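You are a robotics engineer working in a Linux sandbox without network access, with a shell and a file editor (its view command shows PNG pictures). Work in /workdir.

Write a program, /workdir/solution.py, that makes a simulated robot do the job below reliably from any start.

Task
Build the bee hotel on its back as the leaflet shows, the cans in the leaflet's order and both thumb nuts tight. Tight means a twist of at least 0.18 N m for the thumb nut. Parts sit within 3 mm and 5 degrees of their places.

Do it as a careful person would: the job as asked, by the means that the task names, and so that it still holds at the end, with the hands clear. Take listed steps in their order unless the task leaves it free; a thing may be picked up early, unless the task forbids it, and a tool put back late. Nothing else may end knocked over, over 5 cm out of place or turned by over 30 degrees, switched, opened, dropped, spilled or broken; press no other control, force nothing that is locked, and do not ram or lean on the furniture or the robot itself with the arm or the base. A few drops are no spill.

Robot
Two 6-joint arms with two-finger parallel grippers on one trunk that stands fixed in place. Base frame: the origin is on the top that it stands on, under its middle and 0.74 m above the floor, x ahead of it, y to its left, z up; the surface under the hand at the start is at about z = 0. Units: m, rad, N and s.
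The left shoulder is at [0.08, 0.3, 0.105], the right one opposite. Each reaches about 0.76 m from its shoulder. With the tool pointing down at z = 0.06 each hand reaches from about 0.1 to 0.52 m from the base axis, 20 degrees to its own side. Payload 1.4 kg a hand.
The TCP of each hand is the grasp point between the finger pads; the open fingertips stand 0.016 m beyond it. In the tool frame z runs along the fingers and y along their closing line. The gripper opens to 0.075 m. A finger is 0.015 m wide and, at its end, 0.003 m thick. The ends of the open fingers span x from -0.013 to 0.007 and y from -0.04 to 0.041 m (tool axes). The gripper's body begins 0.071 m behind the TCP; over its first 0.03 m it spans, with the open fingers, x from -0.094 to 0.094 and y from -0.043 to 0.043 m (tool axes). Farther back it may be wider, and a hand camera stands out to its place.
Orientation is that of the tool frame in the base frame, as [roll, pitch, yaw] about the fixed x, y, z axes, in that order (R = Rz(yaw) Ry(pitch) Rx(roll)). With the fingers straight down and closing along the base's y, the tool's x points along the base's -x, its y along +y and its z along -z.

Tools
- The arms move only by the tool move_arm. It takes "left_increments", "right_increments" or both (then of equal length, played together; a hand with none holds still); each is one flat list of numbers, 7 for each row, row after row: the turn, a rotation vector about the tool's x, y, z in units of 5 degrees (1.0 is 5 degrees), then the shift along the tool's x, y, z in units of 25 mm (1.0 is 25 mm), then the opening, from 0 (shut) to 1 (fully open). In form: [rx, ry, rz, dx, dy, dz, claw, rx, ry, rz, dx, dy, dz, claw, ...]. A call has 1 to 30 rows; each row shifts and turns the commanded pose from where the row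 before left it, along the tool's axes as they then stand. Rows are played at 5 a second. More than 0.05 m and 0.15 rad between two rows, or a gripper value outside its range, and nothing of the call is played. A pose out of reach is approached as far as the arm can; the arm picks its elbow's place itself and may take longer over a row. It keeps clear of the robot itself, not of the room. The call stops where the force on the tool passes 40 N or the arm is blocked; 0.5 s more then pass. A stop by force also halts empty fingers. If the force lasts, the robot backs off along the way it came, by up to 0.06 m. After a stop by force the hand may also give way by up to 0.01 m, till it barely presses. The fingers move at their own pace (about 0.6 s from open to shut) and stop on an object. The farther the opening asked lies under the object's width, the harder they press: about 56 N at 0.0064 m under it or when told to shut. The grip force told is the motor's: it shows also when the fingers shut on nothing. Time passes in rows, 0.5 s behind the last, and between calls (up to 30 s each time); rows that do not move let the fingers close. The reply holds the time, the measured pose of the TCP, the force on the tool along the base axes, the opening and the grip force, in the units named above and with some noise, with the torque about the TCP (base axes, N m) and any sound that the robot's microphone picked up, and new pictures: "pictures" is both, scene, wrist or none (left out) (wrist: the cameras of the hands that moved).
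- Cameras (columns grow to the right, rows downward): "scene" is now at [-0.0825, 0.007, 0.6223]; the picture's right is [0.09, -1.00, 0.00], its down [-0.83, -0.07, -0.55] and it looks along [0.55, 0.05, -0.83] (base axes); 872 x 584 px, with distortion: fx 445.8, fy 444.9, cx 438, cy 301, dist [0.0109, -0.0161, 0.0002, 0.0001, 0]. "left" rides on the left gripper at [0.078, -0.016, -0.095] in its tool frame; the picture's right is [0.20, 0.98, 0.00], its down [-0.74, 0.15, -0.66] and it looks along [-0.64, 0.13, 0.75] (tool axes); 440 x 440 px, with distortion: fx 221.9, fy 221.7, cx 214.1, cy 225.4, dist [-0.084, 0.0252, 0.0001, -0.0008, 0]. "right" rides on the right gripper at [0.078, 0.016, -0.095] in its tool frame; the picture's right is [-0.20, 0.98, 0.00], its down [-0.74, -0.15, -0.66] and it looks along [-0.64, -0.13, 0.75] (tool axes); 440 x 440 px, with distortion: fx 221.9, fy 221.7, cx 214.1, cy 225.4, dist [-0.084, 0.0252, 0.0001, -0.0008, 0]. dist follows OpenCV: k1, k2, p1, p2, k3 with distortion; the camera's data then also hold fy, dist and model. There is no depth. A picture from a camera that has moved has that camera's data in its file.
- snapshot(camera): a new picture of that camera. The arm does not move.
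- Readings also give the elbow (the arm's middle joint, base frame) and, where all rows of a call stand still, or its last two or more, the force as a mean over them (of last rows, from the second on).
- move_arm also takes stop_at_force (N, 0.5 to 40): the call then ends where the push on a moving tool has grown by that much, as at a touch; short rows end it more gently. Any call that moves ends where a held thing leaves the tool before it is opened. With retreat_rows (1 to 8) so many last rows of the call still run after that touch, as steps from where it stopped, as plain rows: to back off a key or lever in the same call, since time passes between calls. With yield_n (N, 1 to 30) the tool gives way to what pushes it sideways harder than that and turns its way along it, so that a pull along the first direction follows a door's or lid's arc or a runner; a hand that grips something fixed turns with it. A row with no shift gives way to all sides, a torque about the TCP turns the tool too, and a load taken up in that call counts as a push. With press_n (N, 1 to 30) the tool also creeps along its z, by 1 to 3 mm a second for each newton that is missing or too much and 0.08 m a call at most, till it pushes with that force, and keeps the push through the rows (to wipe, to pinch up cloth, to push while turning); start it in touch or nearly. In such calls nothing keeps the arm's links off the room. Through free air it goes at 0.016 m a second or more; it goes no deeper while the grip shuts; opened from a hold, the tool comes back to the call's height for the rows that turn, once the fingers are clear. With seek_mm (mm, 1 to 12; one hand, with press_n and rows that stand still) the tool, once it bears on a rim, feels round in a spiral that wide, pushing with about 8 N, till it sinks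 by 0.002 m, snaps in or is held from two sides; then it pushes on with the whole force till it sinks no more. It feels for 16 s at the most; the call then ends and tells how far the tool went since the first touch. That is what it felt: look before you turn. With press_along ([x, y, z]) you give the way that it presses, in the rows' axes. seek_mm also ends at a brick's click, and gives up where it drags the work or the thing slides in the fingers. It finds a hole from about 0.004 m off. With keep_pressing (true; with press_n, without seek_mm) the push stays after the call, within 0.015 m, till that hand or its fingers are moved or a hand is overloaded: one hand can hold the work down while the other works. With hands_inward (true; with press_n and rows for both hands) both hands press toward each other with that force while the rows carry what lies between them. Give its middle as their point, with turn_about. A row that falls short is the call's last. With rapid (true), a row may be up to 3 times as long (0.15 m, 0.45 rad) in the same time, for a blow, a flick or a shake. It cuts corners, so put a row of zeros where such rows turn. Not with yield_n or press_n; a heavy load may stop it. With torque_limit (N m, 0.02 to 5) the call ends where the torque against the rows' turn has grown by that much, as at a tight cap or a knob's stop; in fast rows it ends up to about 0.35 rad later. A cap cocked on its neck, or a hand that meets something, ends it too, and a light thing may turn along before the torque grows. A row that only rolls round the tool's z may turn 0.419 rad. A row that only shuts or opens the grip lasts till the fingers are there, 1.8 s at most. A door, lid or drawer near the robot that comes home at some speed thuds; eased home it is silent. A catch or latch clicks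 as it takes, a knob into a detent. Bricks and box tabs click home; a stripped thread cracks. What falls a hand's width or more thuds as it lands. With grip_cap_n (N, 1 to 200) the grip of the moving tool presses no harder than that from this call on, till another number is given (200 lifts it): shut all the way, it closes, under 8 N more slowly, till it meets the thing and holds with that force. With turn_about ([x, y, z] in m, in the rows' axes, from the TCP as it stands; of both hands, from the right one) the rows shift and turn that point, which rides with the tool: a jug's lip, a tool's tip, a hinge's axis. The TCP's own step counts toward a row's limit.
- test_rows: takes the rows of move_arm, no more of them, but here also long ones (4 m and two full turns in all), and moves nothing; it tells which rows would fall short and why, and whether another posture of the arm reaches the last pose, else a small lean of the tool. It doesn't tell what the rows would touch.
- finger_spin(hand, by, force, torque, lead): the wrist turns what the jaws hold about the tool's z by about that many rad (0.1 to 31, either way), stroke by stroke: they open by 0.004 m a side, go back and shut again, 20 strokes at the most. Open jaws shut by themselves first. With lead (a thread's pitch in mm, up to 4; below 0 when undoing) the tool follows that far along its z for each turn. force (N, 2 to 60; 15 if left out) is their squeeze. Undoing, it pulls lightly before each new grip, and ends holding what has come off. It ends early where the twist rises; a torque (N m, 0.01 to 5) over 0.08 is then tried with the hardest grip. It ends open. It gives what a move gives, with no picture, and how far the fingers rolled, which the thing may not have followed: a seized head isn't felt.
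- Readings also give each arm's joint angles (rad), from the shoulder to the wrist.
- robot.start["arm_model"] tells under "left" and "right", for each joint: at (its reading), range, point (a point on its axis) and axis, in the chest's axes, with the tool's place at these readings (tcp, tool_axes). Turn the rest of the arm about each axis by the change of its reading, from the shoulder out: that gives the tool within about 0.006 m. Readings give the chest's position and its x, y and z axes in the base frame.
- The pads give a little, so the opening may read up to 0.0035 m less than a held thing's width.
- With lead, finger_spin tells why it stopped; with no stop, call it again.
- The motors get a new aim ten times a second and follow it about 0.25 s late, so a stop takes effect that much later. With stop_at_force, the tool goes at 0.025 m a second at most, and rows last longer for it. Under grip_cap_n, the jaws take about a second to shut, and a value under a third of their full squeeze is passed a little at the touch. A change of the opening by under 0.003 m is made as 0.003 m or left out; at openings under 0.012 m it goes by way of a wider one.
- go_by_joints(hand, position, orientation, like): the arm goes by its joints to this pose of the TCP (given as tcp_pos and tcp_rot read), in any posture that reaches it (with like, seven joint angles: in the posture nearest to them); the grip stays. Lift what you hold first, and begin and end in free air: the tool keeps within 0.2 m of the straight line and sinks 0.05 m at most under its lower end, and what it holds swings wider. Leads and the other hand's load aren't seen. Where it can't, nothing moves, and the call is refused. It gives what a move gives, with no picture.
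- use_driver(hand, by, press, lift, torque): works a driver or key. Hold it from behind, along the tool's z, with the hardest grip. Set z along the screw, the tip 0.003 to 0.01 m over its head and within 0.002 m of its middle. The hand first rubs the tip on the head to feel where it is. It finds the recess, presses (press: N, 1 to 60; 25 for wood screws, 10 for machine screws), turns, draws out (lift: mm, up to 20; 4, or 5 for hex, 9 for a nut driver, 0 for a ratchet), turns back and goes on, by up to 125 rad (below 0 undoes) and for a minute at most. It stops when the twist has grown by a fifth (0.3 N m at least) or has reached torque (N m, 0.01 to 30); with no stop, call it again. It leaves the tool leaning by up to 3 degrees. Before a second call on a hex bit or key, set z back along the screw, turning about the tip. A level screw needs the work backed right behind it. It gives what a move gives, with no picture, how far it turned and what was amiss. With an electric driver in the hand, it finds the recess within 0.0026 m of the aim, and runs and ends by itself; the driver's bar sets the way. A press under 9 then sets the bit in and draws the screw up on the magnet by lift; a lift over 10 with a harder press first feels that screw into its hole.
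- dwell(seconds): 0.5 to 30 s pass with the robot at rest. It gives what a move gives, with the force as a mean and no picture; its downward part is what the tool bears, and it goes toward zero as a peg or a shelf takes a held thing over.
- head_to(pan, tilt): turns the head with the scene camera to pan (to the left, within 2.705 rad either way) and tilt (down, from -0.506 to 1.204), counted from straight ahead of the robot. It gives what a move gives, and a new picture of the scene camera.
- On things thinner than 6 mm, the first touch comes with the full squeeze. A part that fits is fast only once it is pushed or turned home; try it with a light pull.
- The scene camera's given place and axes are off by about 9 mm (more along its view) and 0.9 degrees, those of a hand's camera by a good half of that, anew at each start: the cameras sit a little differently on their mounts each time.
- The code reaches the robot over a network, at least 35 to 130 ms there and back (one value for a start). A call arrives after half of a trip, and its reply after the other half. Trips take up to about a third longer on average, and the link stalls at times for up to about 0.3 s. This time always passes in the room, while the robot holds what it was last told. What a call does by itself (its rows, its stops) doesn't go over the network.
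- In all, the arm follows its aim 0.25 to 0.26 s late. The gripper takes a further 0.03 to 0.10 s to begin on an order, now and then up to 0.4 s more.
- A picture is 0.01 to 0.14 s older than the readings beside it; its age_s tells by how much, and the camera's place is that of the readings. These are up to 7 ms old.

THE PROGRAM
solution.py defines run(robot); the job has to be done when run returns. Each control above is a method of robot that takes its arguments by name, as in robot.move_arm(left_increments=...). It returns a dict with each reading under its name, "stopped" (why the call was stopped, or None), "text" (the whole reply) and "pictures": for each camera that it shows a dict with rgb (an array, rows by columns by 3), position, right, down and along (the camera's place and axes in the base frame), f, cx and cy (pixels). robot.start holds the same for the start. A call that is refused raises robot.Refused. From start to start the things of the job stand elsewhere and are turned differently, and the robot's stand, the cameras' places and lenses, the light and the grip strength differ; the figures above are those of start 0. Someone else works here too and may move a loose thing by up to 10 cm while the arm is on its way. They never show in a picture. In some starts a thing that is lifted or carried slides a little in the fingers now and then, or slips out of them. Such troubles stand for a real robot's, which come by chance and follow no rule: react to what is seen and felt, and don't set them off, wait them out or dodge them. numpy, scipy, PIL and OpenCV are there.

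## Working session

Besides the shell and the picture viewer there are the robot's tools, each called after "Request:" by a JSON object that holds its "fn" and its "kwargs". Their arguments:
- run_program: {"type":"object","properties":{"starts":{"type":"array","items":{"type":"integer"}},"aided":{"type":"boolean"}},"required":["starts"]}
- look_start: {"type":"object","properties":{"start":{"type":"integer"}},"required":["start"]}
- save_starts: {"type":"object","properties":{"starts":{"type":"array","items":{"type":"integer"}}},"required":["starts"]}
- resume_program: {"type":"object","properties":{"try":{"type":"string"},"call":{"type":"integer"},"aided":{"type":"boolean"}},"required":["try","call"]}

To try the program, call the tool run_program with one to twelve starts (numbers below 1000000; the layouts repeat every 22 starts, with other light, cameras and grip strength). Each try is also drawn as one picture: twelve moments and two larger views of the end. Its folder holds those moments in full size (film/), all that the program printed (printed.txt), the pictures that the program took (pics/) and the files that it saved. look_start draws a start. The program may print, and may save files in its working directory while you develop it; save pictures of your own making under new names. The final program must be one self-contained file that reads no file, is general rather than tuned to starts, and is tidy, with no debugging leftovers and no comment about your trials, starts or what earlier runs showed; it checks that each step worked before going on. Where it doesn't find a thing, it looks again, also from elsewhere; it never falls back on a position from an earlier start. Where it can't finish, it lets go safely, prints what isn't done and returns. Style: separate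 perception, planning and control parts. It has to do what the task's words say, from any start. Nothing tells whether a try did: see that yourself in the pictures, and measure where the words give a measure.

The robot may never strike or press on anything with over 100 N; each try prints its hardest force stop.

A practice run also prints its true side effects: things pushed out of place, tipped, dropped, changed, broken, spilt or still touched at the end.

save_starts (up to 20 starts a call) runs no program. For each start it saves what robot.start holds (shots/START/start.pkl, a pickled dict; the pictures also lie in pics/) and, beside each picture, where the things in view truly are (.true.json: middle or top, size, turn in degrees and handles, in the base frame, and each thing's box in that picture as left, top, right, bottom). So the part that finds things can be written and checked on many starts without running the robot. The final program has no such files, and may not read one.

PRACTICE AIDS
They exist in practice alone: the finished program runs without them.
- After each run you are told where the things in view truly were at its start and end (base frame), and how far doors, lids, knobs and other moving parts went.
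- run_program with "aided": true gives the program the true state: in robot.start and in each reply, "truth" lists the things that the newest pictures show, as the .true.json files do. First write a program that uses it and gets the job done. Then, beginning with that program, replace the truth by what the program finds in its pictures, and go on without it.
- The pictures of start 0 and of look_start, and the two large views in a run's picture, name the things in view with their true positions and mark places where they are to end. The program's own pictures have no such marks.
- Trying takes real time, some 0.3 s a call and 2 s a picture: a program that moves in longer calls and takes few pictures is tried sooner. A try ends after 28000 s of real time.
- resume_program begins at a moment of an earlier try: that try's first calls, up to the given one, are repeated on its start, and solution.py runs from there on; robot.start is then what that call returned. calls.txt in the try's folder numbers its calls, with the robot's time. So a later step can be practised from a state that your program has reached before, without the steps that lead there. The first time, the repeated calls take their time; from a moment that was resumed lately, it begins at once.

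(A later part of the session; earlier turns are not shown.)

```bash
cd /workdir && cat src/h_plan.py
```

```text
# ======================================================================================
# Planning: room round the things, grips and routes
# ======================================================================================

class Stuck(Exception):
    """The job cannot go on."""


class Setback(Exception):
    """A step has failed, and has to be planned afresh."""


@functools.lru_cache(maxsize=None)
def gripper_skin(opening):
    """Points on the fingertips, and on the rest of the hand."""
    solids = gripper_solids(opening)
    return skin(solids[:2], 6), np.vstack([skin(solids[2:4], 13), skin(solids[4::2], 18), skin(solids[5:6], 25)])


@functools.lru_cache(maxsize=None)
def thing_skin(kind, whole=False):
    """Points all over a part; of a long one just those near its foot, unless the whole is asked for."""
    points = skin(kind.shape.solids, float(np.clip(np.ptp(kind.shape.corners(), axis=0).max() / 12, 6, 9)))
    return points[points[:, 2] < 0.3 * kind.height + 6] if kind.period and not whole else points


class Room(Relief):
    """The heights of all that stands on the table, each grown sideways by several margins."""

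    MARGINS = np.array([0, 1, 2, 3, 5, 8, 12, 18])

    def __init__(self, world, without=()):
        super().__init__(world.obstacles(without))
        layers = [self.heights]
        for step in np.diff(self.MARGINS):
            layers.append(cv2.dilate(layers[-1], cv2.getStructuringElement(cv2.MORPH_ELLIPSE, (2 * step + 1,) * 2)))
        self.layers = np.stack(layers, -1).reshape(-1, len(layers))

    def around(self, poses, points, upward=1.0):
        """For each pose, the margin that its points keep; upward scales the margin from below. -1 if they touch."""
        points = apply_each(poses, points).astype(np.float32)
        cells = self.cells(points)
        heights = self.layers[cells[..., 0] * self.SIZE[1] + cells[..., 1]]
        kept = ((points[..., 2:] - heights).min(-2) >= upward * self.MARGINS).sum(-1)
        return np.r_[-1, self.MARGINS][kept]

    def headroom(self, kind, pose, margin):
        """How far a part has to rise from a pose until it has this margin all round."""
        rises = np.arange(0, 130, 2.0)
        poses = np.array([shifted(pose, (rise + 1) * UP) for rise in rises])
        return rises[np.argmax(self.around(poses, thing_skin(kind), 0.0) >= margin)]

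    def for_hand(self, poses, opening, upward=1.0):
        tips, body = gripper_skin(round(opening))
        return self.around(poses, tips, upward), self.around(poses, body)


def hand_pose(place, heading, pitch):
    """The fingers point down, leaning by pitch towards the heading, which the camera faces too."""
    return pose_of(turn([0, 0, heading]) @ turn([0, -pitch, 0]) @ np.diag([-1.0, 1, -1]), place)


def grip_on(kind, hold, pitch):
    """The tool in a thing's axes, with the fingertips as deep as its kind takes."""
    x, y, heading = hold
    pinch = 5.0 if kind.depth < 13 else 7.0
    height = kind.height - kind.depth + pinch * math.cos(pitch) + 7.5 * abs(math.sin(pitch))
    return hand_pose((x, y, height), heading, pitch) @ pose_of(None, (pinch - FINGERTIP) * UP)


def varied(grips, offset, tilt, rise):
    """Grips for tight corners: shifted along the pads, tilted sideways about the pinch, and raised."""
    along, pinch = unit(np.cross(grips[..., :3, 1], UP)), grips[..., :3, 3] + 10 * grips[..., :3, 2]
    turns, grips = Rotation.from_rotvec(tilt * along.reshape(-1, 3)).as_matrix(), np.array(grips)
    grips[..., :3, :3] = turns.reshape(*along.shape, 3) @ grips[..., :3, :3]
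    grips[..., :3, 3] = pinch - 10 * grips[..., :3, 2] + offset * along + rise * UP
    return grips


def approach_opening(kind):
    return min(FULL_OPENING, kind.width + 12)


def pads_on(kind):
    """Where the fingers meet a part, in the tool's axes."""
    return np.array([(0, -kind.width / 2, 10), (0, kind.width / 2, 10)])


def release_opening(width):
    return width + 5.5


@dataclass(eq=False)
class Seat:
    """Where a part belongs, and how far it goes down from the rim to get there. No owner means the table."""
    owner: Thing
    local: np.ndarray
    depth: float = 0.0
    part: Thing = None
    tries: int = 0          # how often its part has been put right, or screwed on
    turns: float = 0.0      # how far a nut has been screwed on
    tight: bool = False

    def pose(self):
        return self.owner.pose() @ self.local if self.owner else self.local

    def offset(self):
        """How far its part stands off sideways."""
        return np.linalg.norm(self.part.local[:2, 3] - self.local[:2, 3])


@dataclass(eq=False)
class Move:
    hand: str
    grip: np.ndarray    # the tool in the part's axes
    cost: float
    part: Thing = None
    seat: Seat = None
    makeshift: bool = False     # whether the grip only serves to get the part to a freer place


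class Planner:
    PITCHES = np.array([-48, -42, -36, -30, -24, -12, 0, 6, 12, 18, 24, 30, 35, 42, 48, 58]) * DEG
    SPARE = 0.025       # the least distance of a joint from its limits
    FAIR = 6.0          # a move that costs more is worth a change of grip
    DEAR = 30.0         # and one that costs more than this is a last resort

    def __init__(self, world):
        self.world, self.failed, self.dice = world, [], np.random.default_rng(0)
        self.wrists = {hand: [(link, skin([solid], 25)) for link, solid in world.links[hand][-2:]] for hand in HANDS}

    def way_out(self, poses, sunk):
        """The tool's shift for each mm that it rises: straight up, but along the fingers from the table beside an arm."""
        bases = np.array([tool.linkage.base[:2] for tool in self.world.tools.values()])
        beside = np.linalg.norm(poses[..., None, :2, 3] - bases, axis=-1).min(-1, keepdims=True) < (0 if sunk else 120)
        ways = np.where(beside, -poses[..., :3, 2], UP - poses[..., 2:3, 1] * poses[..., :3, 1])
        return ways / np.maximum(ways[..., 2:], 0.5)

    def costs(self, room, hand, poses, opening, lift):
        """What it costs to work with the tool at each pose and to leave it by this shift; infinite where it cannot."""
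        tool, costs = self.world.tools[hand], np.full(poses.shape[:-2], np.inf)
        levels, spare = tool.joints_for(np.stack([poses, shifted(poses, lift)]))
        joints, spare = levels[0], spare.min(0)
        reached = spare > self.SPARE
        if reached.any():
            tips, body = room.for_hand(poses[reached], opening, 0.0)
            crowding = np.interp(tips, (0, 1, 3, 5), (12, 5, 1, 0)) + np.interp(body, (3, 8, 12, 18), (8, 2, 0.5, 0))
            costs[reached] = np.where((tips < 0) | (body < 3), np.inf, crowding) + np.interp(
                spare[reached], (self.SPARE, 0.06, 0.12), (3, 0.7, 0)) + 0.15 * joints[reached, 5] ** 2
            gaps = np.minimum(*(self.elbow_room(hand, level[reached], opening) for level in levels))
            gaps = np.where(self.wrist_room(room, hand, joints[reached]) < 8, -np.inf, gaps)
            costs[reached] += np.where(gaps < -2, np.inf, np.interp(gaps, (-2, 1, 7, 16, 25), (20, 9, 4, 1.2, 0)))
        return costs

    def wrist_room(self, room, hand, joints):
        """For each posture, the margin that forearm and wrist keep from the things."""
        tool = self.world.tools[hand]
        frames = tool.root.pose() @ tool.linkage.frames(joints)
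        return np.min([room.around(frames[:, link], points) for link, points in self.wrists[hand]], 0)

    def elbow_room(self, hand, joints, opening):
        """For each posture, how far gripper and wrist stay from where the robot would stop them to spare its own body."""
        own, other = (self.world.tools[arm].linkage for arm in (hand, other_hand(hand)))
        readings = joints - self.world.tools[hand].error(joints)
        tools, pivots = own.forward(readings), own.hinges(readings)[0]
        points = guard_points(hand, opening) @ tools[:, :3, :3].transpose(0, 2, 1) + tools[:, None, :3, 3]
        zones = [*BODY_ZONES, (pivots[:, None, 1], pivots[:, None, 2], 60),
                 (*other.hinges(self.parked(other_hand(hand)))[0][1:3], 88)]
        gaps = [distance_to_segment(points, start, end).min(1) - radius for start, end, radius in zones]
        gaps += [distance_to_segment(pivots[:, 3:], start, end).min(1) - radius - 45 for start, end, radius in BODY_ZONES]
        return np.min(gaps, 0)

    def grips(self, kind):
        """All grips, by hold and pitch, and then by the turns that leave the part the same."""
        grips = np.array([grip_on(kind, hold, pitch) for hold in kind.holds for pitch in self.PITCHES])
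        return kind.turns() @ grips[:, None]

    def pick_costs(self, room, kind, pose, sunk=0.0, grips=None):
        """For each hand, the cost of each grip."""
        poses = pose @ (self.grips(kind) if grips is None else grips)
        slant, lift = (poses[..., 2, 1] / 0.2) ** 2, max(sunk + 8, 22) * self.way_out(poses, sunk)
        return {hand: self.costs(room, hand, poses, approach_opening(kind), lift) + slant for hand in HANDS}

    def righting_costs(self, room, kind):
        """For each hand and grip, what it costs to set a fallen part down here and there, turned towards standing."""
        stops = np.array([shifted(stop.pose(), 1.5 * UP) for stop in self.table_seats(room, kind.righted)[:30]])
        grips = inverse(kind.quarter) @ self.grips(kind)[:, :1]
        poses, fit = (stops[:, None] @ kind.righted.turns()).reshape(-1, 4, 4) @ grips, grips[:, 0, 2, 2] < -0.5
        costs = {hand: np.full(poses.shape[:2], np.inf) for hand in HANDS}
        for hand in HANDS:
            costs[hand][fit] = self.costs(room, hand, poses[fit], release_opening(kind.width), 20 * UP)
        return costs

    def place_costs(self, room, kind, seat):
        if kind.righted and seat.owner:
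            return self.righting_costs(room, kind)
        lift, opening = (room.headroom(kind, seat.pose(), 4) + 6) * UP, release_opening(kind.width)
        poses = shifted(seat.pose(), 1.5 * UP) @ self.grips(kind)
        return {hand: self.with_twist(kind, self.costs(room, hand, poses, opening, lift)) for hand in HANDS}

    @staticmethod
    def with_twist(kind, costs):
        """The costs by turn, for a part that has to be turned on clockwise from there."""
        return np.max([np.roll(costs, steps, -1) for steps in range(round(kind.twist / TURN_STEP) + 1)], 0)

    def distrust(self, part, hand, grips):
        """An extra cost for the grips that are like one that has failed on this part."""
        costs = 0.0
        for move in self.failed:
            if move.part is part and move.hand == hand:
                cosines = ((grips[..., :3, :3] * move.grip[:3, :3]).sum((-1, -2)) - 1) / 2
                costs = costs + 0.5 + max(4, move.cost / 2) * np.exp(8 * (cosines - 1))
        return costs

    def best_move(self, kind, picks, places):
        """The hand and the grip that suit both ends of a move best."""
        leaning = np.tile((self.PITCHES / (20 * DEG)) ** 2, len(kind.holds))
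        totals = np.array([picks[hand] + (places[hand].min(1) + leaning)[:, None] for hand in HANDS])
        hand, *grip = np.unravel_index(totals.argmin(), totals.shape)
        return Move(HANDS[hand], self.grips(kind)[tuple(grip)], totals.min())

    def table_seats(self, room, kind):
        """Free places between the arms, where a part can change hands."""
        yaws = np.arange(0, kind.period - 0.1, 30 * DEG) if kind.period else [0.0]
        poses = level_poses([(*place, yaw) for place in grid(110, 410, -220, 260, 20).reshape(-1, 2) for yaw in yaws])
        kept = room.around(level_pose(0, 0, 1) @ poses, thing_skin(kind), 0.0)
        free = self.dice.permutation(np.flatnonzero(kept >= 18))
        return [Seat(None, poses[index]) for index in free[:120]]

    def onward(self, room, kind, stop, places):
        """The cost of taking a part from a stop on the table to its seat."""
        return self.best_move(kind, self.pick_costs(room, kind, stop.pose()), places).cost

    def share_out(self, parts, seats):
        """Shares the parts out among the seats, and gives the next move: straight there, or by way of the table."""
        kind, room, cleared = parts[0].kind, Room(self.world), Room(self.world, parts)
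        picks = [{hand: costs + self.distrust(part, hand, self.grips(kind)) for hand, costs in
                  self.pick_costs(room, kind, part.pose(), cleared.headroom(kind, part.pose(), 1)).items()} for part in parts]
        places = [self.place_costs(cleared if len(parts) == 1 else room, kind, seat) for seat in seats]
        moves = [[self.best_move(kind, pick, place) for place in places] for pick in picks]
        costs = np.array([[min(move.cost, self.DEAR) for move in row] for row in moves])
        pairs = sorted(zip(*linear_sum_assignment(costs ** 2)), key=lambda pair: (costs[pair] > self.FAIR, -costs[pair]))
        for i, j in pairs:
            best = replace(moves[i][j], part=parts[i], seat=seats[j])
            if best.cost > self.FAIR:
                for stop in self.table_seats(Room(self.world, [parts[i]]), kind):
                    first = self.best_move(kind, picks[i], self.pick_costs(room, kind, stop.pose()))
                    if first.cost + 3 < best.cost:
                        cost = first.cost + 3 + self.onward(room, kind, stop, places[j])
                        best = replace(first, cost=cost, part=parts[i], seat=stop) if cost < best.cost else best
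            if best.cost < np.inf:
                break
        return best

    def easiest_pick(self, part, variations):
        """The move that just gets a part off its place at the least cost, with the grips varied in these ways."""
        room, sunk, moves = Room(self.world), Room(self.world, [part]).headroom(part.kind, part.pose(), 1), []
        for offset, tilt, rise in variations:
            grips = varied(self.grips(part.kind), offset, tilt * DEG, rise + abs(tilt) / 12)
            for hand, costs in self.pick_costs(room, part.kind, part.pose(), sunk, grips).items():
                costs = costs + self.distrust(part, hand, grips) + (abs(offset) + abs(tilt) / 8 + rise) ** 2 / 4
                moves.append(Move(hand, grips.reshape(-1, 4, 4)[costs.argmin()], costs.min(), part, Seat(None, part.pose())))
        return min(moves, key=lambda move: move.cost)

    def next_move(self, parts, seats):
        """The next move: with the usual grips where they serve. Its cost is infinite if there is none."""
        best = self.share_out(parts, seats)
        if best.cost > self.DEAR:
            variations = itertools.product((0, -3, 3, -6, 6), (0, -7, 7, -13, 13), (0, 0.3 * best.part.kind.depth))
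            unusual = self.easiest_pick(best.part, variations)
            if unusual.cost + self.FAIR < self.easiest_pick(best.part, [(0, 0, 0)]).cost:
                return replace(unusual, makeshift=True)
        return best

    def rake_for(self, part):
        """A hand and a path by which its shut fingers draw a part out into the open; None if there is none."""
        room, relief, tips = Room(self.world, [part]), Relief(self.world.obstacles()), gripper_skin(0)[0]
        points, ways = apply(part.pose(), thing_skin(part.kind, True)), at_height(circle(1, 16), 0)
        middle, top = points.mean(0) * (1, 1, 0), points[:, 2].max()
        gains = np.mean([room.around(level_poses(step * ways), points + UP, 0.0) for step in (6, 14, 22, 30, 45)], 0)
        options = [(hand_pose(middle - back * way, heading, pitch * DEG), (back + 25) * way, gain)
                   for way, gain in zip(ways, gains) if gain >= gains.max() - 3
                   for back in np.multiply((0.1, 0.4, 0.7, 1.0), ((middle - points) @ way).max() + 6)
                   for heading in np.arange(24) * TURN_STEP for pitch in (-24, 0, 12, 24, 35)]
        starts, strokes, gains = map(np.array, zip(*options))
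        paths = np.array([shifted(starts @ pose_of(None, -FINGERTIP * UP), share * strokes) for share in np.linspace(0, 1, 9)])
        on_part, beside = (np.array([ground.rested(poses, tips)[0][:, 2, 3] for poses in paths]) for ground in (relief, room))
        paths[..., 2, 3] = np.maximum(np.clip(on_part - 4.5, on_part[0] - 10, on_part[0] - 3), beside + 2.5)
        hooks = np.minimum(top - apply_each(paths[0], FINGERTIP * UP[None])[:, 0, 2], 12)
        merits = hooks + 0.5 * gains + self.dice.normal(size=len(gains))
        costs = np.array([self.costs(room, hand, paths[::2], 0, 25 * UP).max(0) - merits for hand in HANDS])
        hand, best = np.unravel_index(costs.argmin(), costs.shape)
        note("rake", HANDS[hand], paths[0, best], tuple(strokes[best]), costs.min())  #dev
        return (HANDS[hand], paths[:, best]) if costs.min() < np.inf else None

    def stop_for(self, hand, seat):
        """A place on the table for the held part, from which it can go on to its seat."""
        room, kind = Room(self.world), self.world.tools[hand].held.kind
        places, stops = self.place_costs(room, kind, seat), self.table_seats(room, kind)
        costs = [self.turn_at(room, hand, stop)[1] + min(self.onward(room, kind, stop, places), 50) for stop in stops]
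        if min(costs, default=np.inf) == np.inf:
            raise Stuck(f"there is no place to put the {kind.name} down")
        return stops[np.argmin(costs)]

    def turn_at(self, room, hand, seat):
        """The turn of the held part in its seat that suits the hand best."""
        tool = self.world.tools[hand]
        kind, turns = tool.held.kind, tool.held.kind.turns()
        poses = shifted(seat.pose(), 4 * UP) @ turns @ inverse(tool.held.local)
        lift = (room.headroom(kind, seat.pose(), 4) + 1) * UP
        costs = self.with_twist(kind, self.costs(room, hand, poses, release_opening(tool.gap) - 2, lift))
        return turns[costs.argmin()], costs.min()

    def sweep(self, nut, widest):
        """The best way to turn a nut: a hand, its grip, and the headings at which a stroke begins and ends."""
        room, best, least = Room(self.world, [nut]), None, np.inf
        poses = level_pose(*nut.pose()[:2, 3], WALL + ROOF_THICKNESS) @ self.grips(NUT)
        for hand in HANDS:
            costs = self.costs(room, hand, poses, approach_opening(NUT), (THREAD + 18) * UP)
            for steps in range(2, 1 + round(widest / TURN_STEP)):
                totals = (np.max([np.roll(costs, step, -1) for step in range(steps + 1)], 0)
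                          + (self.PITCHES[:, None] / (20 * DEG)) ** 2 + 24 / steps)
                pitch, first = np.unravel_index(totals.argmin(), totals.shape)
                if totals.min() < least:
                    grip = grip_on(NUT, NUT.holds[0], self.PITCHES[pitch])
                    best, least = (hand, grip, first * TURN_STEP, (first - steps) * TURN_STEP), totals.min()
        if best is None:
            raise Stuck("no hand can turn the thumb nut")
        return best

    def reachable(self, hand, pose, pivot):
        """Joints for a pose, leaned outwards about a point of the tool as little as the arm needs; None if that fails."""
        tool, point = self.world.tools[hand], apply(pose, pivot)
        axis = np.cross(unit((pose[:3, 3] - tool.linkage.base) * (1, 1, 0)), UP)
        leaned = np.tile(pose, (31, 1, 1))
        leaned[:, :3, :3] = Rotation.from_rotvec(np.outer(np.arange(31) * 1.5 * DEG, axis)).as_matrix() @ pose[:3, :3]
        leaned[:, :3, 3] = point - leaned[:, :3, :3] @ pivot
        joints, spare = tool.joints_for(leaned)
        return joints[np.argmax(spare > 0.02)] if (spare > 0.02).any() else None

    def lowest_point(self, hand):
        """The middle of the held part's foot, or of the fingertips, in the tool's axes."""
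        part = self.world.tools[hand].held
        return part.local[:3, 3] if part else FINGERTIP * UP

    @staticmethod
    def leg_length(start, end):
        return np.abs((end - start) * (420, 350, 300, 200, 150, 90)).max(-1)

    def leg_toll(self, room, hand, start, end, leaving):
        """For coming close to things on a straight move of the joints; infinite if it touches, other than on leaving."""
        tool, part = self.world.tools[hand], self.world.tools[hand].held
        postures = np.linspace(start, end, 2 + int(self.leg_length(start, end) / 6))[1:]
        poses = tool.pose_at(postures)
        kept = np.min([*room.for_hand(poses, tool.opening), self.wrist_room(room, hand, postures)], 0)
        if part:
            kept = np.minimum(kept, room.around(poses @ part.local, thing_skin(part.kind, part.has_fallen)))
        if (kept[3 if leaving else 0:] < 0).any():
            return np.inf
        kept = np.minimum(kept, self.elbow_room(hand, postures, tool.opening) + 3)
        return np.interp(kept, (-1, 0, 3, 8, 12, 18), (3000, 500, 120, 30, 8, 0)).sum()

    def detours(self, hand, joints):
        """Postures above a given one: with the hand turned the same way, and with the fingers straight down."""
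        tool, pivot = self.world.tools[hand], self.lowest_point(hand)
        pose, base = tool.pose_at(joints), tool.linkage.base
        inward = unit((base - pose[:3, 3]) * (1, 1, 0))
        room_inward = max(0.0, (base - pose[:3, 3]) @ inward - 230)
        poses = [shifted(pose, up * UP + min(back, room_inward) * inward)
                 for up, back in ((25, 0), (50, 0), (80, 0), (115, 0), (50, 50), (90, 70), (130, 140))]
        poses += [hand_pose(base + height * UP - reach * inward, yaw_of(pose) + math.pi, 0)
                  for reach, height in ((260, 190), (340, 190), (280, 250))]
        return [via for via in (self.reachable(hand, each, pivot) for each in poses) if via is not None]

    def route(self, room, hand, goal):
        """Joint postures that lead from where the arm is to the goal, round and over the things."""
        start = self.world.tools[hand].joints()
        postures = np.array([start, goal, *self.detours(hand, start), *self.detours(hand, goal)])
        costs, checked = self.leg_length(postures[:, None], postures) + 20, set()
        while True:
            totals, previous = dijkstra(costs, indices=0, return_predecessors=True)
            if totals[1] == np.inf:
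                raise Setback(f"the {hand} hand has no free way there")
            stops = [1]
            while stops[0]:
                stops.insert(0, previous[stops[0]])
            legs = set(zip(stops, stops[1:])) - checked
            if not legs:
                note("route", hand, totals[1], len(stops) - 1, len(checked))  #dev
                return list(postures[stops[1:]])
            for first, last in legs:
                costs[first, last] += self.leg_toll(room, hand, postures[first], postures[last], first == 0)
            checked |= legs

    def parked(self, hand):
        """A posture that is out of the other arm's way and out of the scene camera's view."""
        linkage, heading = self.world.tools[hand].linkage, (65 if hand == "left" else -65) * DEG
        place = linkage.base + (230 * math.cos(heading), 230 * math.sin(heading), 175)
        return linkage.solve(hand_pose(place, heading, 0))[0]

    def viewpoint(self, room, hand, point, roll=0.0, steep=False):
        """Joints from which the hand's camera sees a point, with the wrist rolled, and if asked from right above; or None."""
        tool = self.world.tools[hand]
        heading = math.atan2(*(point - tool.linkage.base)[1::-1])
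        options = itertools.product((0, 12, 24, 36, -15, -30), (-60, -25, 10, -110), (130, 169, 104), (0, -0.4, 0.4))
        poses = np.array([pose_of(turn([0, 0, heading]) @ turn([0, -lean * DEG, 0]), point)
                          @ hand_pose((0, 0, 0), roll + extra, 0) @ pose_of(None, (-ahead, 0, -distance))
                          for lean, ahead, distance, extra in options])
        joints, spare = tool.joints_for(poses)
        kept = np.min([*room.for_hand(shifted(poses, -15 * UP), tool.opening), self.elbow_room(hand, joints, tool.opening)], 0)
        good = (spare > 0.04) & (kept >= 18)
        steepness = np.minimum(unit((poses @ self.world.mounts[hand])[:, :3, 3] - point)[:, 2], 0.95)
        note("view", hand, float(np.max(good * steepness))) if steep else None  #dev
        return joints[np.argmax(good * steepness if steep else good)] if good.any() else None
```

```bash
cd /workdir && cat src/b_things.py && cat src/d_view.py | sed -n 95,230p
```

```text
# ======================================================================================
# The kit. A thing's origin is the middle of its foot; the frame's x points to the gable.
# ======================================================================================

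FLOOR, POCKET, SHELF, WALL, STUD_TOP = 10.0, 26.3, 42.5, 56.0, 76.8     # heights in the frame
SLOTS = (-54.8, 11.2)
CORK_HOLES = ((33.9, 53.9), (33.9, -53.9))
LOG_HOLE = (45.8, 0.0)
STUDS = ((87.3, 45.0), (87.3, -45.0))
CAN_SPOTS = ((-86.8, 55.8), (-86.8, 0.0), (-86.8, -55.8))   # left to right, as the leaflet draws them
BLOCK_HOLES = [(x * 13.45, y * 21.0) for x in (1, -1) for y in (3, 1, -1, -3)]
RACK_HOLES = [(x * 21.0, y * 22.0, 6.0) for x in (1, -1) for y in (3, 1, -1, -3)]
STAND_SLOTS = [(-26.0, 0.0, 8.0), (26.0, 0.0, 8.0)]
ROOF_THICKNESS = 14.0
THREAD, THREAD_PITCH, THREAD_MOUTH = 5.7, 1.0, 1.9      # a nut's way down its stud, and how far it sinks before that
BLOCK_SPOT, BLOCK_HOLE_DEPTH = (-21.8, 0.0), 40.0
CAN_COLOURS = ("red", "yellow", "blue")
CAN_DRAWINGS = ((75, 138, 18, 52), (130, 185, 106, 142))    # the areas of the leaflet that show the cans in their places
TURN_STEP = 15 * DEG


def frame_shape():
    shape = Shape()
    outer = np.array([(-126.5, -97), (58.2, -97), (126, 0), (58.2, 97), (-126.5, 97)])
    inner = np.array([(-114.8, -84.8), (51.7, -84.8), (111.5, 0), (51.7, 84.8), (-114.8, 84.8)])
    for i in range(5):
        shape.add_slab([outer[i - 1], outer[i], inner[i], inner[i - 1]], 0, WALL, "cedar", 45)
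    shape.add_slab(inner, 0, FLOOR, "cedar", 45)
    shape.add_slab(rectangle(16.5, 74, -70.3, 70.3), 0, SHELF, "cedar", 45)
    shape.add_walls(outer, 1.5, WALL)
    shape.add_path(inner[1:4], WALL)
    shape.add_path(inner[[4, 0]], WALL)
    shape.add_line((74, -45, SHELF), (74, 45, SHELF))
    for side in (-1, 1):
        cheeks = [slot + half for slot in SLOTS for half in (-4.35, 4.35)]
        notches = zip(np.repeat(cheeks, 2), side * np.array([84.8, 89.8, 89.8, 84.8] * 2))
        shape.add_path([(-114.8, side * 84.8), *notches, (51.7, side * 84.8)], WALL)
        for x in cheeks:
            shape.add_line((x, side * 84.8, FLOOR), (x, side * 84.8, WALL), 0.5)
        shape.add_line((16.5, side * 70.3, SHELF), (55, side * 70.3, SHELF))
    for centre, radius in zip((*CORK_HOLES, LOG_HOLE), (10.95, 10.95, 23.65)):
        shape.add_ring(centre, radius, SHELF)
    for stud in STUDS:
        shape.add_rod(3.05, WALL, STUD_TOP, None, centre=stud, end_weights=(0, 1))
    return shape


def box_shape(depth, length, height, paint, **options):
    shape = Shape()
    shape.add_box(depth, length, height, paint, **options)
    return shape


def block_shape():
    shape = box_shape(56.2, 168, 62, "pine", foot=1.5)
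    for hole in BLOCK_HOLES:
        shape.add_hole(hole, 8.47, 62)
    return shape


def cane_shape():
    shape = Shape()
    shape.add_rod(7.88, 1.2, 72, "bamboo", end_weights=(1, 0))
    shape.add_ring((0, 0), 7.4, 71.6)
    shape.add_ring((0, 0), 4.85, 72, 0.25, dark=1)
    return shape


def can_shape(colour):
    shape = Shape()
    shape.add_rod(26.2, 1.5, 72, colour, "reeds", end_weights=(0.6, 0))
    shape.add_ring((0, 0), 25.0, 72, dark=1)
    return shape


def cork_shape():
    shape = Shape()
    shape.add_rod(10.35, 2, 45, "cork")
    shape.add_hole((0, 0), 2.5, 45)
    return shape


def log_shape():
    shape = Shape()
    shape.add_rod(22.8, 3.5, 54, "bark", "pine")
    shape.add_hole((0, 0), 2.8, 54)
    return shape


def roof_shape():
    shape = Shape()
    outline = np.array([(52.1, 0), (-23.4, 107.8), (-55.2, 107.8), (20.3, 0), (-55.2, -107.8), (-23.4, -107.8)])
    shape.add_slab(outline[:4], 0, ROOF_THICKNESS, "green")
    shape.add_slab(outline[[3, 4, 5, 0]], 0, ROOF_THICKNESS, "green")
    shape.add_walls(outline, 0, ROOF_THICKNESS, 0.6)
    for _, y in STUDS:
        shape.add_ring((0, y), 3.3, ROOF_THICKNESS, dark=1)
    return shape


def nut_shape():
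    shape = Shape()
    shape.add_rod(12.95, 3.5, 14, "brass", end_weights=(0.6, 0))
    shape.add_rod(8, 0, 3.5, None, end_weights=(0.6, 0))
    shape.add_ring((0, 0), 12.1, 14)
    shape.add_ring((0, 0), 3.0, 0, dark=-1)
    shape.add_hole((0, 0), 3.0, 14)
    return shape


def on_leaflet(places):
    """Points of the leaning A3 sheet, given as (to the left of its middle, up from its foot)."""
    places = np.asarray(places, float)
    return places[..., :1] * (0, 1, 0) + places[..., 1:] * (math.sin(30 * DEG), 0, math.cos(30 * DEG)) + 2 * UP


def leaflet_shape():
    shape, facing = Shape(), (-math.cos(30 * DEG), 0, math.sin(30 * DEG))
    sheet = on_leaflet(rectangle(-210, 210, 0, 298))
    shape.solids.append(Solid(np.vstack([sheet, sheet * (1, 1, 0) + (5, 0, 0)])))
    outlines = [rectangle(-210, 210, 0, 298)[[0, 1, 2, 3, 0]],
                [(134, 62), (139, 35), (139, 26), (87, 12), (66, 53)], [(-73, 53), (-73, 10), (-124, 10), (-124, 53)],
                [(-71, 58), (-99, 79), (-127, 58)]]
    steps = [(y, z) for y in (151, 50, -50, -151) for z in (219, 131)]
    outlines += [np.add(step, [(16, 21), (32, -10), (32, -20), (-14, -31), (-29, 1)]) for step in steps]
    for corners in map(on_leaflet, outlines):
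        for start, end in zip(corners, corners[1:]):
            shape.add_line(start, end)
    for centre in [*steps, (102, 47), (-99, 40)]:
        shape.add_spots(on_leaflet(np.add(centre, [(-16, 8), (20, -15), (-8, -20), (2, 15)])), facing, "print")
        shape.add_spots(on_leaflet(np.add(centre, [(-42, 0), (41, 12), (25, -31), (-35, -22)])), facing, "paper")
    shape.add_spots(on_leaflet([(y, 286) for y in range(-190, 40, 40)] + [(185, 30), (0, 30), (-185, 30)]), facing, "paper")
    shape.add_spots(on_leaflet([(118, 78), (90, 83), (69, 65), (-78, 61), (-99, 74), (-120, 61)]), facing, "green")
    return shape


@dataclass(eq=False)
class Kind:
    name: str
    shape: Shape
    period: float = 0.0         # the turn after which it looks the same; 0 for a round thing
    count: int = 1
    least: tuple = (0.5, 0.55)  # the colour score and the edge score at which it counts as found
    contents: tuple = ()        # (kind, place) of what stands in it at first
    width: float = 0.0          # between the fingers
    depth: float = 0.0          # how far the fingertips reach below its top
    mass: float = 0.0           # kg
    lead_in: float = 2.0        # how far off sideways it still finds its seat
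    holds: tuple = ((0.0, 0.0, 0.0),)   # where to grip it: x, y and the heading along the fingers' faces
    roomy: bool = False         # whether its seat leaves it room to stand off its place
    twist: float = 0.0          # how far it is turned in its seat before it is let go
    righted: "Kind" = None      # what a fallen part becomes by a quarter turn towards standing
    quarter: np.ndarray = None  # the axes of that kind in its own

    @property
    def upright(self):
        return self.righted.upright if self.righted else self

    @property
    def standing(self):
        """The axes of the upright kind in its own."""
        return self.quarter @ self.righted.standing if self.righted else np.eye(4)

    @property
    def height(self):
        return self.shape.corners()[:, 2].max()

    @property
    def foot(self):
        """The corners of its foot; just the middle for a round thing."""
        corners = self.shape.corners()
        return corners[corners[:, 2] < 0.1] if self.period else np.zeros((1, 3))

    def turns(self):
        """The turns about its axis that leave it the same."""
        return level_poses([(0, 0, yaw) for yaw in np.arange(0, 2 * math.pi - 1e-6, self.period or TURN_STEP)])


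def tipped(kind, name, yaw, period, depth, holds, shape=None):
    """The form of a fallen part from which a quarter turn about its y axis leads to a kind, turned by yaw."""
    rotation = turn([0, 90 * DEG, 0]) @ turn([0, 0, yaw])
    corners = kind.shape.corners() @ rotation.T
    low, high = corners.min(0), corners.max(0)
    quarter = pose_of(rotation, -(low + high) / 2 * (1, 1, 0) - low[2] * UP)
    return replace(kind, name=f"{kind.upright.name} {name}", shape=Shape().with_contents([(shape or kind.shape, quarter)]),
                   period=period, width=high[1] - low[1], depth=depth, twist=0.0, righted=kind, quarter=quarter,
                   holds=tuple(itertools.product(holds, [0], (0, math.pi))))


def fallen_rod(kind, underside=None):
    """A round part on its side and, if the paint of its underside tells that from its top, on its head."""
    radius, shape = kind.width / 2, kind.shape.with_contents([])
    if underside:
        shape.add_spots(at_height(np.vstack([circle(0.78 * radius, 10), circle(1, 3)]), 0), -UP, underside)
    end = kind.height / 2 - min(0.3 * kind.height, 12)
    lying = tipped(kind, "on its side", 0, math.pi * (2 if underside else 1), radius + min(radius - 1.5, 11), (end, 0, -end), shape)
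    return (lying, tipped(lying, "on its head", 0, 0, max(kind.depth, 12.5), [0])) if underside else (lying,)


def fallen_box(kind, period, depth):
    """A long part on its end, and on the side that it can only leave by way of that."""
    end = tipped(kind, "on its end", 90 * DEG, period, 70, [kind.height / 2 - 10])
    return end, tipped(end, "on its side", 90 * DEG, period, depth, (10, 35, -35))


DIVIDER = Kind("divider", box_shape(8.1, 177.6, 45, "pine", foot=0.7), math.pi, 2, (0.4, 0.5),
               width=8.1, depth=11.5, mass=0.035, lead_in=1.0, holds=((0, -16, 90 * DEG),))
BLOCK = Kind("block", block_shape(), math.pi, 1, (0.5, 0.66), width=56.2, depth=14, mass=0.25, holds=((0, 0, 90 * DEG),))
CANE = Kind("cane", cane_shape(), 0, 8, width=15.7, depth=15, mass=0.008, lead_in=1.6)
CANS = {colour: Kind(f"{colour} can", can_shape(colour), 0, 1, (0.45, 0.58), width=52.4, depth=20, mass=0.06, roomy=True)
        for colour in CAN_COLOURS}
CORK = Kind("cork", cork_shape(), 0, 2, (0.65, 0.55), width=20.7, depth=11, mass=0.004)
LOG = Kind("log", log_shape(), 0, 1, (0.55, 0.6), width=45.6, depth=18, mass=0.05)
ROOF = Kind("roof", roof_shape(), 2 * math.pi, 1, (0.42, 0.6), width=26.0, depth=11.5, mass=0.05, lead_in=1.0,
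            holds=tuple((36.2 - 0.7 * y, side * y, side * -55 * DEG + back)
                        for y in (24, 70) for side in (-1, 1) for back in (0, math.pi)))
NUT = Kind("thumb nut", nut_shape(), 0, 2, (0.6, 0.6), width=25.9, depth=10.5, mass=0.03, lead_in=0.8, twist=30 * DEG)
FRAME = Kind("frame", frame_shape(), 2 * math.pi, 1, (0.5, 0.6))
LEAFLET = Kind("leaflet", leaflet_shape(), 2 * math.pi, 1, (0.4, 0.45))
RACK = Kind("rack", box_shape(80, 180, 26, "grey"), math.pi, 1, (0.45, 0.55), tuple((CANE, hole) for hole in RACK_HOLES))
STAND = Kind("stand", box_shape(90, 100, 22, "grey", pitch=12), math.pi, 1, (0.33, 0.48),
             tuple((DIVIDER, slot) for slot in STAND_SLOTS))
ON_THE_TABLE = (FRAME, LEAFLET, RACK, BLOCK, STAND, ROOF, *CANS.values(), LOG, NUT, CORK)
FALLEN = {DIVIDER: fallen_box(DIVIDER, math.pi, 7), BLOCK: fallen_box(BLOCK, 2 * math.pi, 20), ROOF: (),
          CANE: fallen_rod(CANE), LOG: fallen_rod(LOG), CORK: fallen_rod(CORK, "cork"), NUT: fallen_rod(NUT, "brass"),
          **{can: fallen_rod(can, colour) for colour, can in CANS.items()}}


# ======================================================================================
# The robot's body. The gripper is given in the tool's axes, x towards its camera.
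# ======================================================================================

HANDS = ("left", "right")
FINGERTIP = 16.0
FULL_OPENING, FULL_GRIP = 75.0, 200
FIXTURES = [Solid.prism(circle(56, 12), 0, 45),
            Solid(np.vstack([at_height(circle(32, 12), 45), at_height(circle(32, 12, (-125, 0)), 400)])),
            *(Solid.prism(rectangle(24, 96, y - 102, y + 102), 0, 6) for y in (-300, 300)),
            *(Solid.prism(circle(50, 12, (60, y)), 0, 140) for y in (-300, 300))]
ARM_FEET = [Solid(np.vstack([at_height(rectangle(24, 96, y - 102, y + 102), 0), at_height(circle(36, 12, (60, y)), 70)]))
            for y in (-300, 300)]       # hulls round the plates on which the arms stand
BODY_ZONES = [((44, 0, 0), (-172, 0, 500), 39), ((0, 0, 28), (0, 0, 30), 71),      # capsules that the robot keeps its hands out of
              *(((61, y, 0), (61, y, 139), 60) for y in (-300, 300)),
              *(((65, y - 80, 41), (65, y + 80, 41), 51) for y in (-300, 300))]


def other_hand(hand):
    return HANDS[1 - HANDS.index(hand)]


@functools.lru_cache(maxsize=None)
def gripper_solids(opening):
    """Two tips, two finger roots, the rail, the motor and the camera."""
    def finger(side, sections):
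        return Solid([(x, side * (opening / 2 + y), z) for z, back, thickness in sections
                      for x, y in ((7.5, 0), (7.5, thickness), (back, 0), (back, thickness / 2))])

    tips = [finger(side, [(FINGERTIP, -5, 2.8), (-13.5, -30, 7.6)]) for side in (-1, 1)]
    roots = [finger(side, [(-13.5, -30, 7.6), (-52, -64, 25), (-71, -70, 25)]) for side in (-1, 1)]
    return (*tips, *roots, Solid.prism(rectangle(-108, 5, -50, 50), -101, -69),
            Solid.prism(circle(36, 8, (-44, 0)), -200, -100),
            Solid([(x, y, z) for y in (-40, 40) for x, z in ((58, -75), (94, -85), (100, -118), (-10, -135), (-10, -100))]))


def guard_points(hand, opening):
    """The points of a gripper that must not enter a zone round the robot's body."""
    pairs = [(x, side * y, z) for x, y, z in ((-5, opening / 2 + 12, -7), (-43, opening / 2 + 26, -48), (-79, 50, -70), (-5, 50, -60))
             for side in (-1, 0, 1)]
    return np.array([*pairs, (-22, 0, -206), (80, -18 if hand == "left" else 18, -118)], float)


def finger_shape(hand, opening):
    """The edges by which a hand's camera sees its own fingers."""
    shape, near = Shape(), -1 if hand == "left" else 1
    for side, outer, inner in (
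            (near, [(6.6, 2.8, 14), (6.7, 7.6, -13.4), (6.7, 25.2, -55.6), (6.4, 25.3, -63.8)], (-0.6, 2.5)),
            (-near, [(6.6, 3.0, 14), (7.1, 7.4, -13.7), (6.7, 23.1, -50.3), (5.3, 24.7, -63.3)], (-0.3, 2.5))):
        for path in (outer, [(-6.0, inner[0], 12), (-52.8, inner[1], -40)]):
            corners = (np.array(path) + (0, opening / 2, 0)) * (1, side, 1)
            for start, end in zip(corners, corners[1:]):
                shape.add_line(start, end)
    return shape


def arm_solids(linkage):
    """Hulls round the links at their home pose, each with the number of the joint that carries it."""
    def hull(*balls):
        ball = np.vstack([at_height(circle(1, 8), 0), at_height(circle(0.65, 4), 0.9), at_height(circle(0.65, 4), -0.9)])
        return Solid(np.vstack([centre + radius * ball for centre, radius in balls]))

    foot, shoulder, elbow, knuckle, yaw, _ = linkage.pivots
    back = unit(np.cross(knuckle - elbow, linkage.axes[2]))
    return [(0, hull((foot - 35 * UP, 48), (foot, 48), (shoulder, 48))), (1, hull((shoulder, 40), (elbow, 44))),
            (2, hull((elbow, 52), (elbow + 60 * back + 0.25 * (knuckle - elbow), 52))),
            (2, hull((elbow + 60 * back + 0.25 * (knuckle - elbow), 44), (knuckle + 25 * back, 50))),
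            (3, hull((knuckle, 44), (yaw, 38)))]
    def gradient(self, blur):
        """The colour gradients along columns and rows, relative to the local brightness."""
        if blur not in self.gradients:
            smooth = cv2.GaussianBlur(self.image, (0, 0), blur)
            level = cv2.GaussianBlur(self.image.mean(2), (0, 0), 5)[..., None] + 25
            self.gradients[blur] = [cv2.Sobel(smooth, -1, dx, 1 - dx, ksize=3, scale=(blur + 0.5) / 8) / level
                                    for dx in (1, 0)]
        return self.gradients[blur]

    def contrast(self, pixels, normals, dark, blur):
        """How strong an edge across each normal is; with dark set, only one that darkens that way."""
        along_u, along_v = (sample(image, pixels) for image in self.gradient(blur))
        across = along_u * normals[..., :1] + along_v * normals[..., 1:]
        mean = across.mean(-1, keepdims=True)
        strength = np.sqrt(mean[..., 0] ** 2 + 6 * ((across - mean) ** 2).mean(-1))
        return np.where(dark * mean[..., 0] > 0, 0, strength)


@dataclass
class Fit:
    pose: np.ndarray            # of the thing, in the camera's axes
    information: np.ndarray     # what the picture tells about that pose's twist
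    pull: np.ndarray            # how the picture draws on that twist, against the expectation
    score: float                # the share of the model's edges that the picture shows
    surprise: float             # the squared distance from the expected pose, in deviations
    count: int


class Outline:
    """The visible edge points of one thing in one view, for finding that thing's pose."""

    def __init__(self, view, shape, pose, blockers):
        """pose is the thing in the camera's axes; blockers are (solid, its pose there, margin)."""
        self.view = view
        points, tangents, weights, dark, strokes = shape.edges(inverse(pose)[:3, 3])
        keep = view.shows(apply(pose, points))
        own = [(solid, pose, -0.25) for solid in shape.solids]
        keep[keep] = in_sight(apply(pose, points[keep]), own + blockers)
        self.points, self.tangents, self.weights, self.dark, self.strokes = (
            values[keep] for values in (points, tangents, weights, dark, strokes))

    def project(self, pose):
        """Pixels and normals of the points, and how a twist of the thing moves each along its normal."""
        nudges = np.vstack([np.zeros(3), 0.01 * np.eye(3)])
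        pixels, *nudged = self.view.project(apply(pose, self.points + nudges[:, None]))
        slopes = (np.stack(nudged, -1) - pixels[..., None]) / 0.01
        along = unit(np.einsum("nij,nj->ni", slopes, self.tangents))
        normals = np.c_[along[:, 1], -along[:, 0]]
        pull = np.einsum("ni,nij->nj", normals, slopes)
        return pixels, normals, np.c_[np.cross(self.points, pull), pull]

    def match(self, pose, reach):
        """Each point's distance to the nearest good edge, the trust in that edge, and the slopes."""
        pixels, normals, slopes = self.project(pose)
        steps = np.arange(-math.ceil(2 * reach + 1), math.ceil(2 * reach + 1) + 0.1, 0.5)
        along = np.c_[-normals[:, 1], normals[:, 0]]
        spots = pixels[:, None] + steps[:, None] * normals[:, None]
        strength = sum(self.view.contrast(spots + side * along[:, None], normals[:, None], self.dark[:, None], 0.6)
                       for side in (-1, 0, 1)) / 3
        before, here, after = strength[:, :-2], strength[:, 1:-1], strength[:, 2:]
        peaks = (here >= before) & (here > after)
        merit = peaks * here / (here + 0.06) * np.exp(-0.5 * (steps[1:-1] / reach) ** 2)
        rows, best = np.arange(len(pixels)), merit.argmax(1)
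        before, here, after = before[rows, best], here[rows, best], after[rows, best]
        offsets = steps[1:-1][best] + 0.25 * (before - after) / np.minimum(before - 2 * here + after, -1e-9)
        trust = peaks[rows, best] * here ** 2 / (here ** 2 + 0.03 ** 2)
        return np.clip(offsets, steps[0], steps[-1]), trust, slopes

    def blur_of(self, pose, prior):
        """By how many pixels the edges may lie off."""
        slopes = self.project(pose)[2]
        return math.sqrt(np.percentile(((slopes @ prior) * slopes).sum(1), 80))

    def fit(self, start, expected, prior, reach):
        """Draws the model from start onto the picture's edges, beginning so many pixels off."""
        pose, stiffness = start, np.linalg.inv(prior)
        for reach in [wide for wide in (6, 4, 3, 2, 1.5) if wide <= reach] + [1.2, 1.0]:
            offsets, trust, slopes = self.match(pose, reach)
            pull, step = stiffness @ twist_between(pose, expected), np.zeros(6)
            for _ in range(3):
                weights = 4 * trust * self.weights / (1 + ((offsets - slopes @ step) / (0.45 * reach)) ** 2) ** 2
                information = slopes.T @ (weights[:, None] * slopes)
                step = np.linalg.solve(information + stiffness, slopes.T @ (weights * offsets) + pull)
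            pose = twisted(pose, step)
        hits = trust * np.exp(-0.5 * ((offsets - slopes @ step) / 0.6) ** 2)
        twist = twist_between(expected, pose)
        return Fit(pose, information, stiffness @ twist, np.average(hits, weights=self.weights),
                   twist @ stiffness @ twist, len(hits))

    def likely_poses(self, pose, prior, count):
        """The poses, among many drawn from the prior, at which most edges meet edges of the picture."""
        step = max(1, len(self.points) // 70)
        points, dark, normals = self.points[::step], self.dark[::step], self.project(pose)[1][::step]
        draws, root = np.random.default_rng(0).normal(size=(900, 6)), np.linalg.cholesky(prior)
        width = self.blur_of(pose, prior)
        for blur in (2.5, 1.5, 1.5):
            twists = draws @ root.T
            turned = Rotation.from_rotvec(twists[:, :3]).as_matrix() @ points.T
            pixels = self.view.project(apply(pose, turned.transpose(0, 2, 1) + twists[:, None, 3:]))
            contrast = self.view.contrast(pixels, normals, dark, blur)
            order = np.argsort(0.002 * (draws ** 2).sum(1) - (contrast / (contrast + 0.06)).mean(1))
            best = []
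            for index in order[:200]:
                if len(best) < 8 and all(np.abs(pixels[index] - pixels[other]).mean() > blur for other in best):
                    best.append(index)
            jitter = np.random.default_rng(1).normal(size=(60, 1, 6)) * min(1.0, 1.2 * blur / width)
            draws = np.vstack([draws[best], (draws[best] + jitter).reshape(-1, 6)])
        return [twisted(pose, twists[index]) for index in best[:count]]


def in_sight(points, blockers):
    """Which points, in a camera's axes, no blocker hides; blockers are (solid, its pose there, margin)."""
    clear, rays = np.ones(len(points), bool), unit(points)
    for solid, pose, margin in blockers:
        centre = pose[:3, :3] @ solid.centre + pose[:3, 3]
        near = clear & (centre @ centre - np.maximum(rays @ centre, 0) ** 2 < (solid.radius + 2 * abs(margin)) ** 2)
        if near.any():
            back = inverse(pose)
            clear[near] = ~solid.hides(back[:3, 3], apply(back, points[near]), margin)
    return clear


def best_fit(view, shape, expected, prior, blockers, least=12):
    """Fits a shape that is expected at a pose in the camera's axes; None if too little of it shows."""
    outline = Outline(view, shape, expected, blockers)
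    if len(outline.points) < least:
        return None
    blur = outline.blur_of(expected, prior)
    fit = outline.fit(expected, expected, prior, max(1.5, 2 * blur))
    if blur > 2:
        fits = [outline.fit(start, expected, prior, 3) for start in outline.likely_poses(expected, prior, 3)]
        fit = max([fit, *fits], key=lambda fit: fit.score - 0.003 * fit.surprise)
    if blur > 1:
        outline = Outline(view, shape, fit.pose, blockers)
        fit = outline.fit(fit.pose, expected, prior, 1.5) if len(outline.points) >= least else None
    return fit
```

```bash
cd /workdir && python3 lg.py 045_start27 0 130 -s | head -120; ls runs/045_start27/ov | head -60
```

```text
survey ['blue', 'yellow', 'red'] [] 
30 divider left 0.36 SETBACK the fingers do not get down beside the divider 
39 divider left 3.60 SETBACK the stand has moved 
47 divider left 2.64 SETBACK the fingers do not get down beside the divider 
55 divider left 0.85 B0.6/0.7 B-27.6/-26.9 B-0.9/0.9 B-1.3/0.8 B-0.2/-0.1 B-4.3/-1.6 B-0.8/0.6
000_left.jpg
000_right.jpg
000_scene.jpg
004_scene.jpg
006_scene.jpg
008_scene.jpg
011_right.jpg
013_right.jpg
015_right.jpg
019_left.jpg
021_left.jpg
023_left.jpg
025_left.jpg
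026_scene.jpg
028_left.jpg
029_scene.jpg
030_scene.jpg
033_left.jpg
035_left.jpg
039_scene.jpg
042_left.jpg
047_scene.jpg
049_left.jpg
051_left.jpg
055_scene.jpg
058_left.jpg
060_left.jpg
065_left.jpg
068_left.jpg
070_left.jpg
074_left.jpg
077_left.jpg
079_scene.jpg
080_left.jpg
084_left.jpg
090_scene.jpg
091_left.jpg
095_left.jpg
099_left.jpg
101_scene.jpg
102_left.jpg
107_left.jpg
109_scene.jpg
110_left.jpg
114_left.jpg
116_scene.jpg
117_left.jpg
121_left.jpg
124_scene.jpg
125_left.jpg
130_left.jpg
132_scene.jpg
135_left.jpg
137_left.jpg
140_left.jpg
149_left.jpg
150_scene.jpg
154_left.jpg
156_left.jpg
161_left.jpg
```

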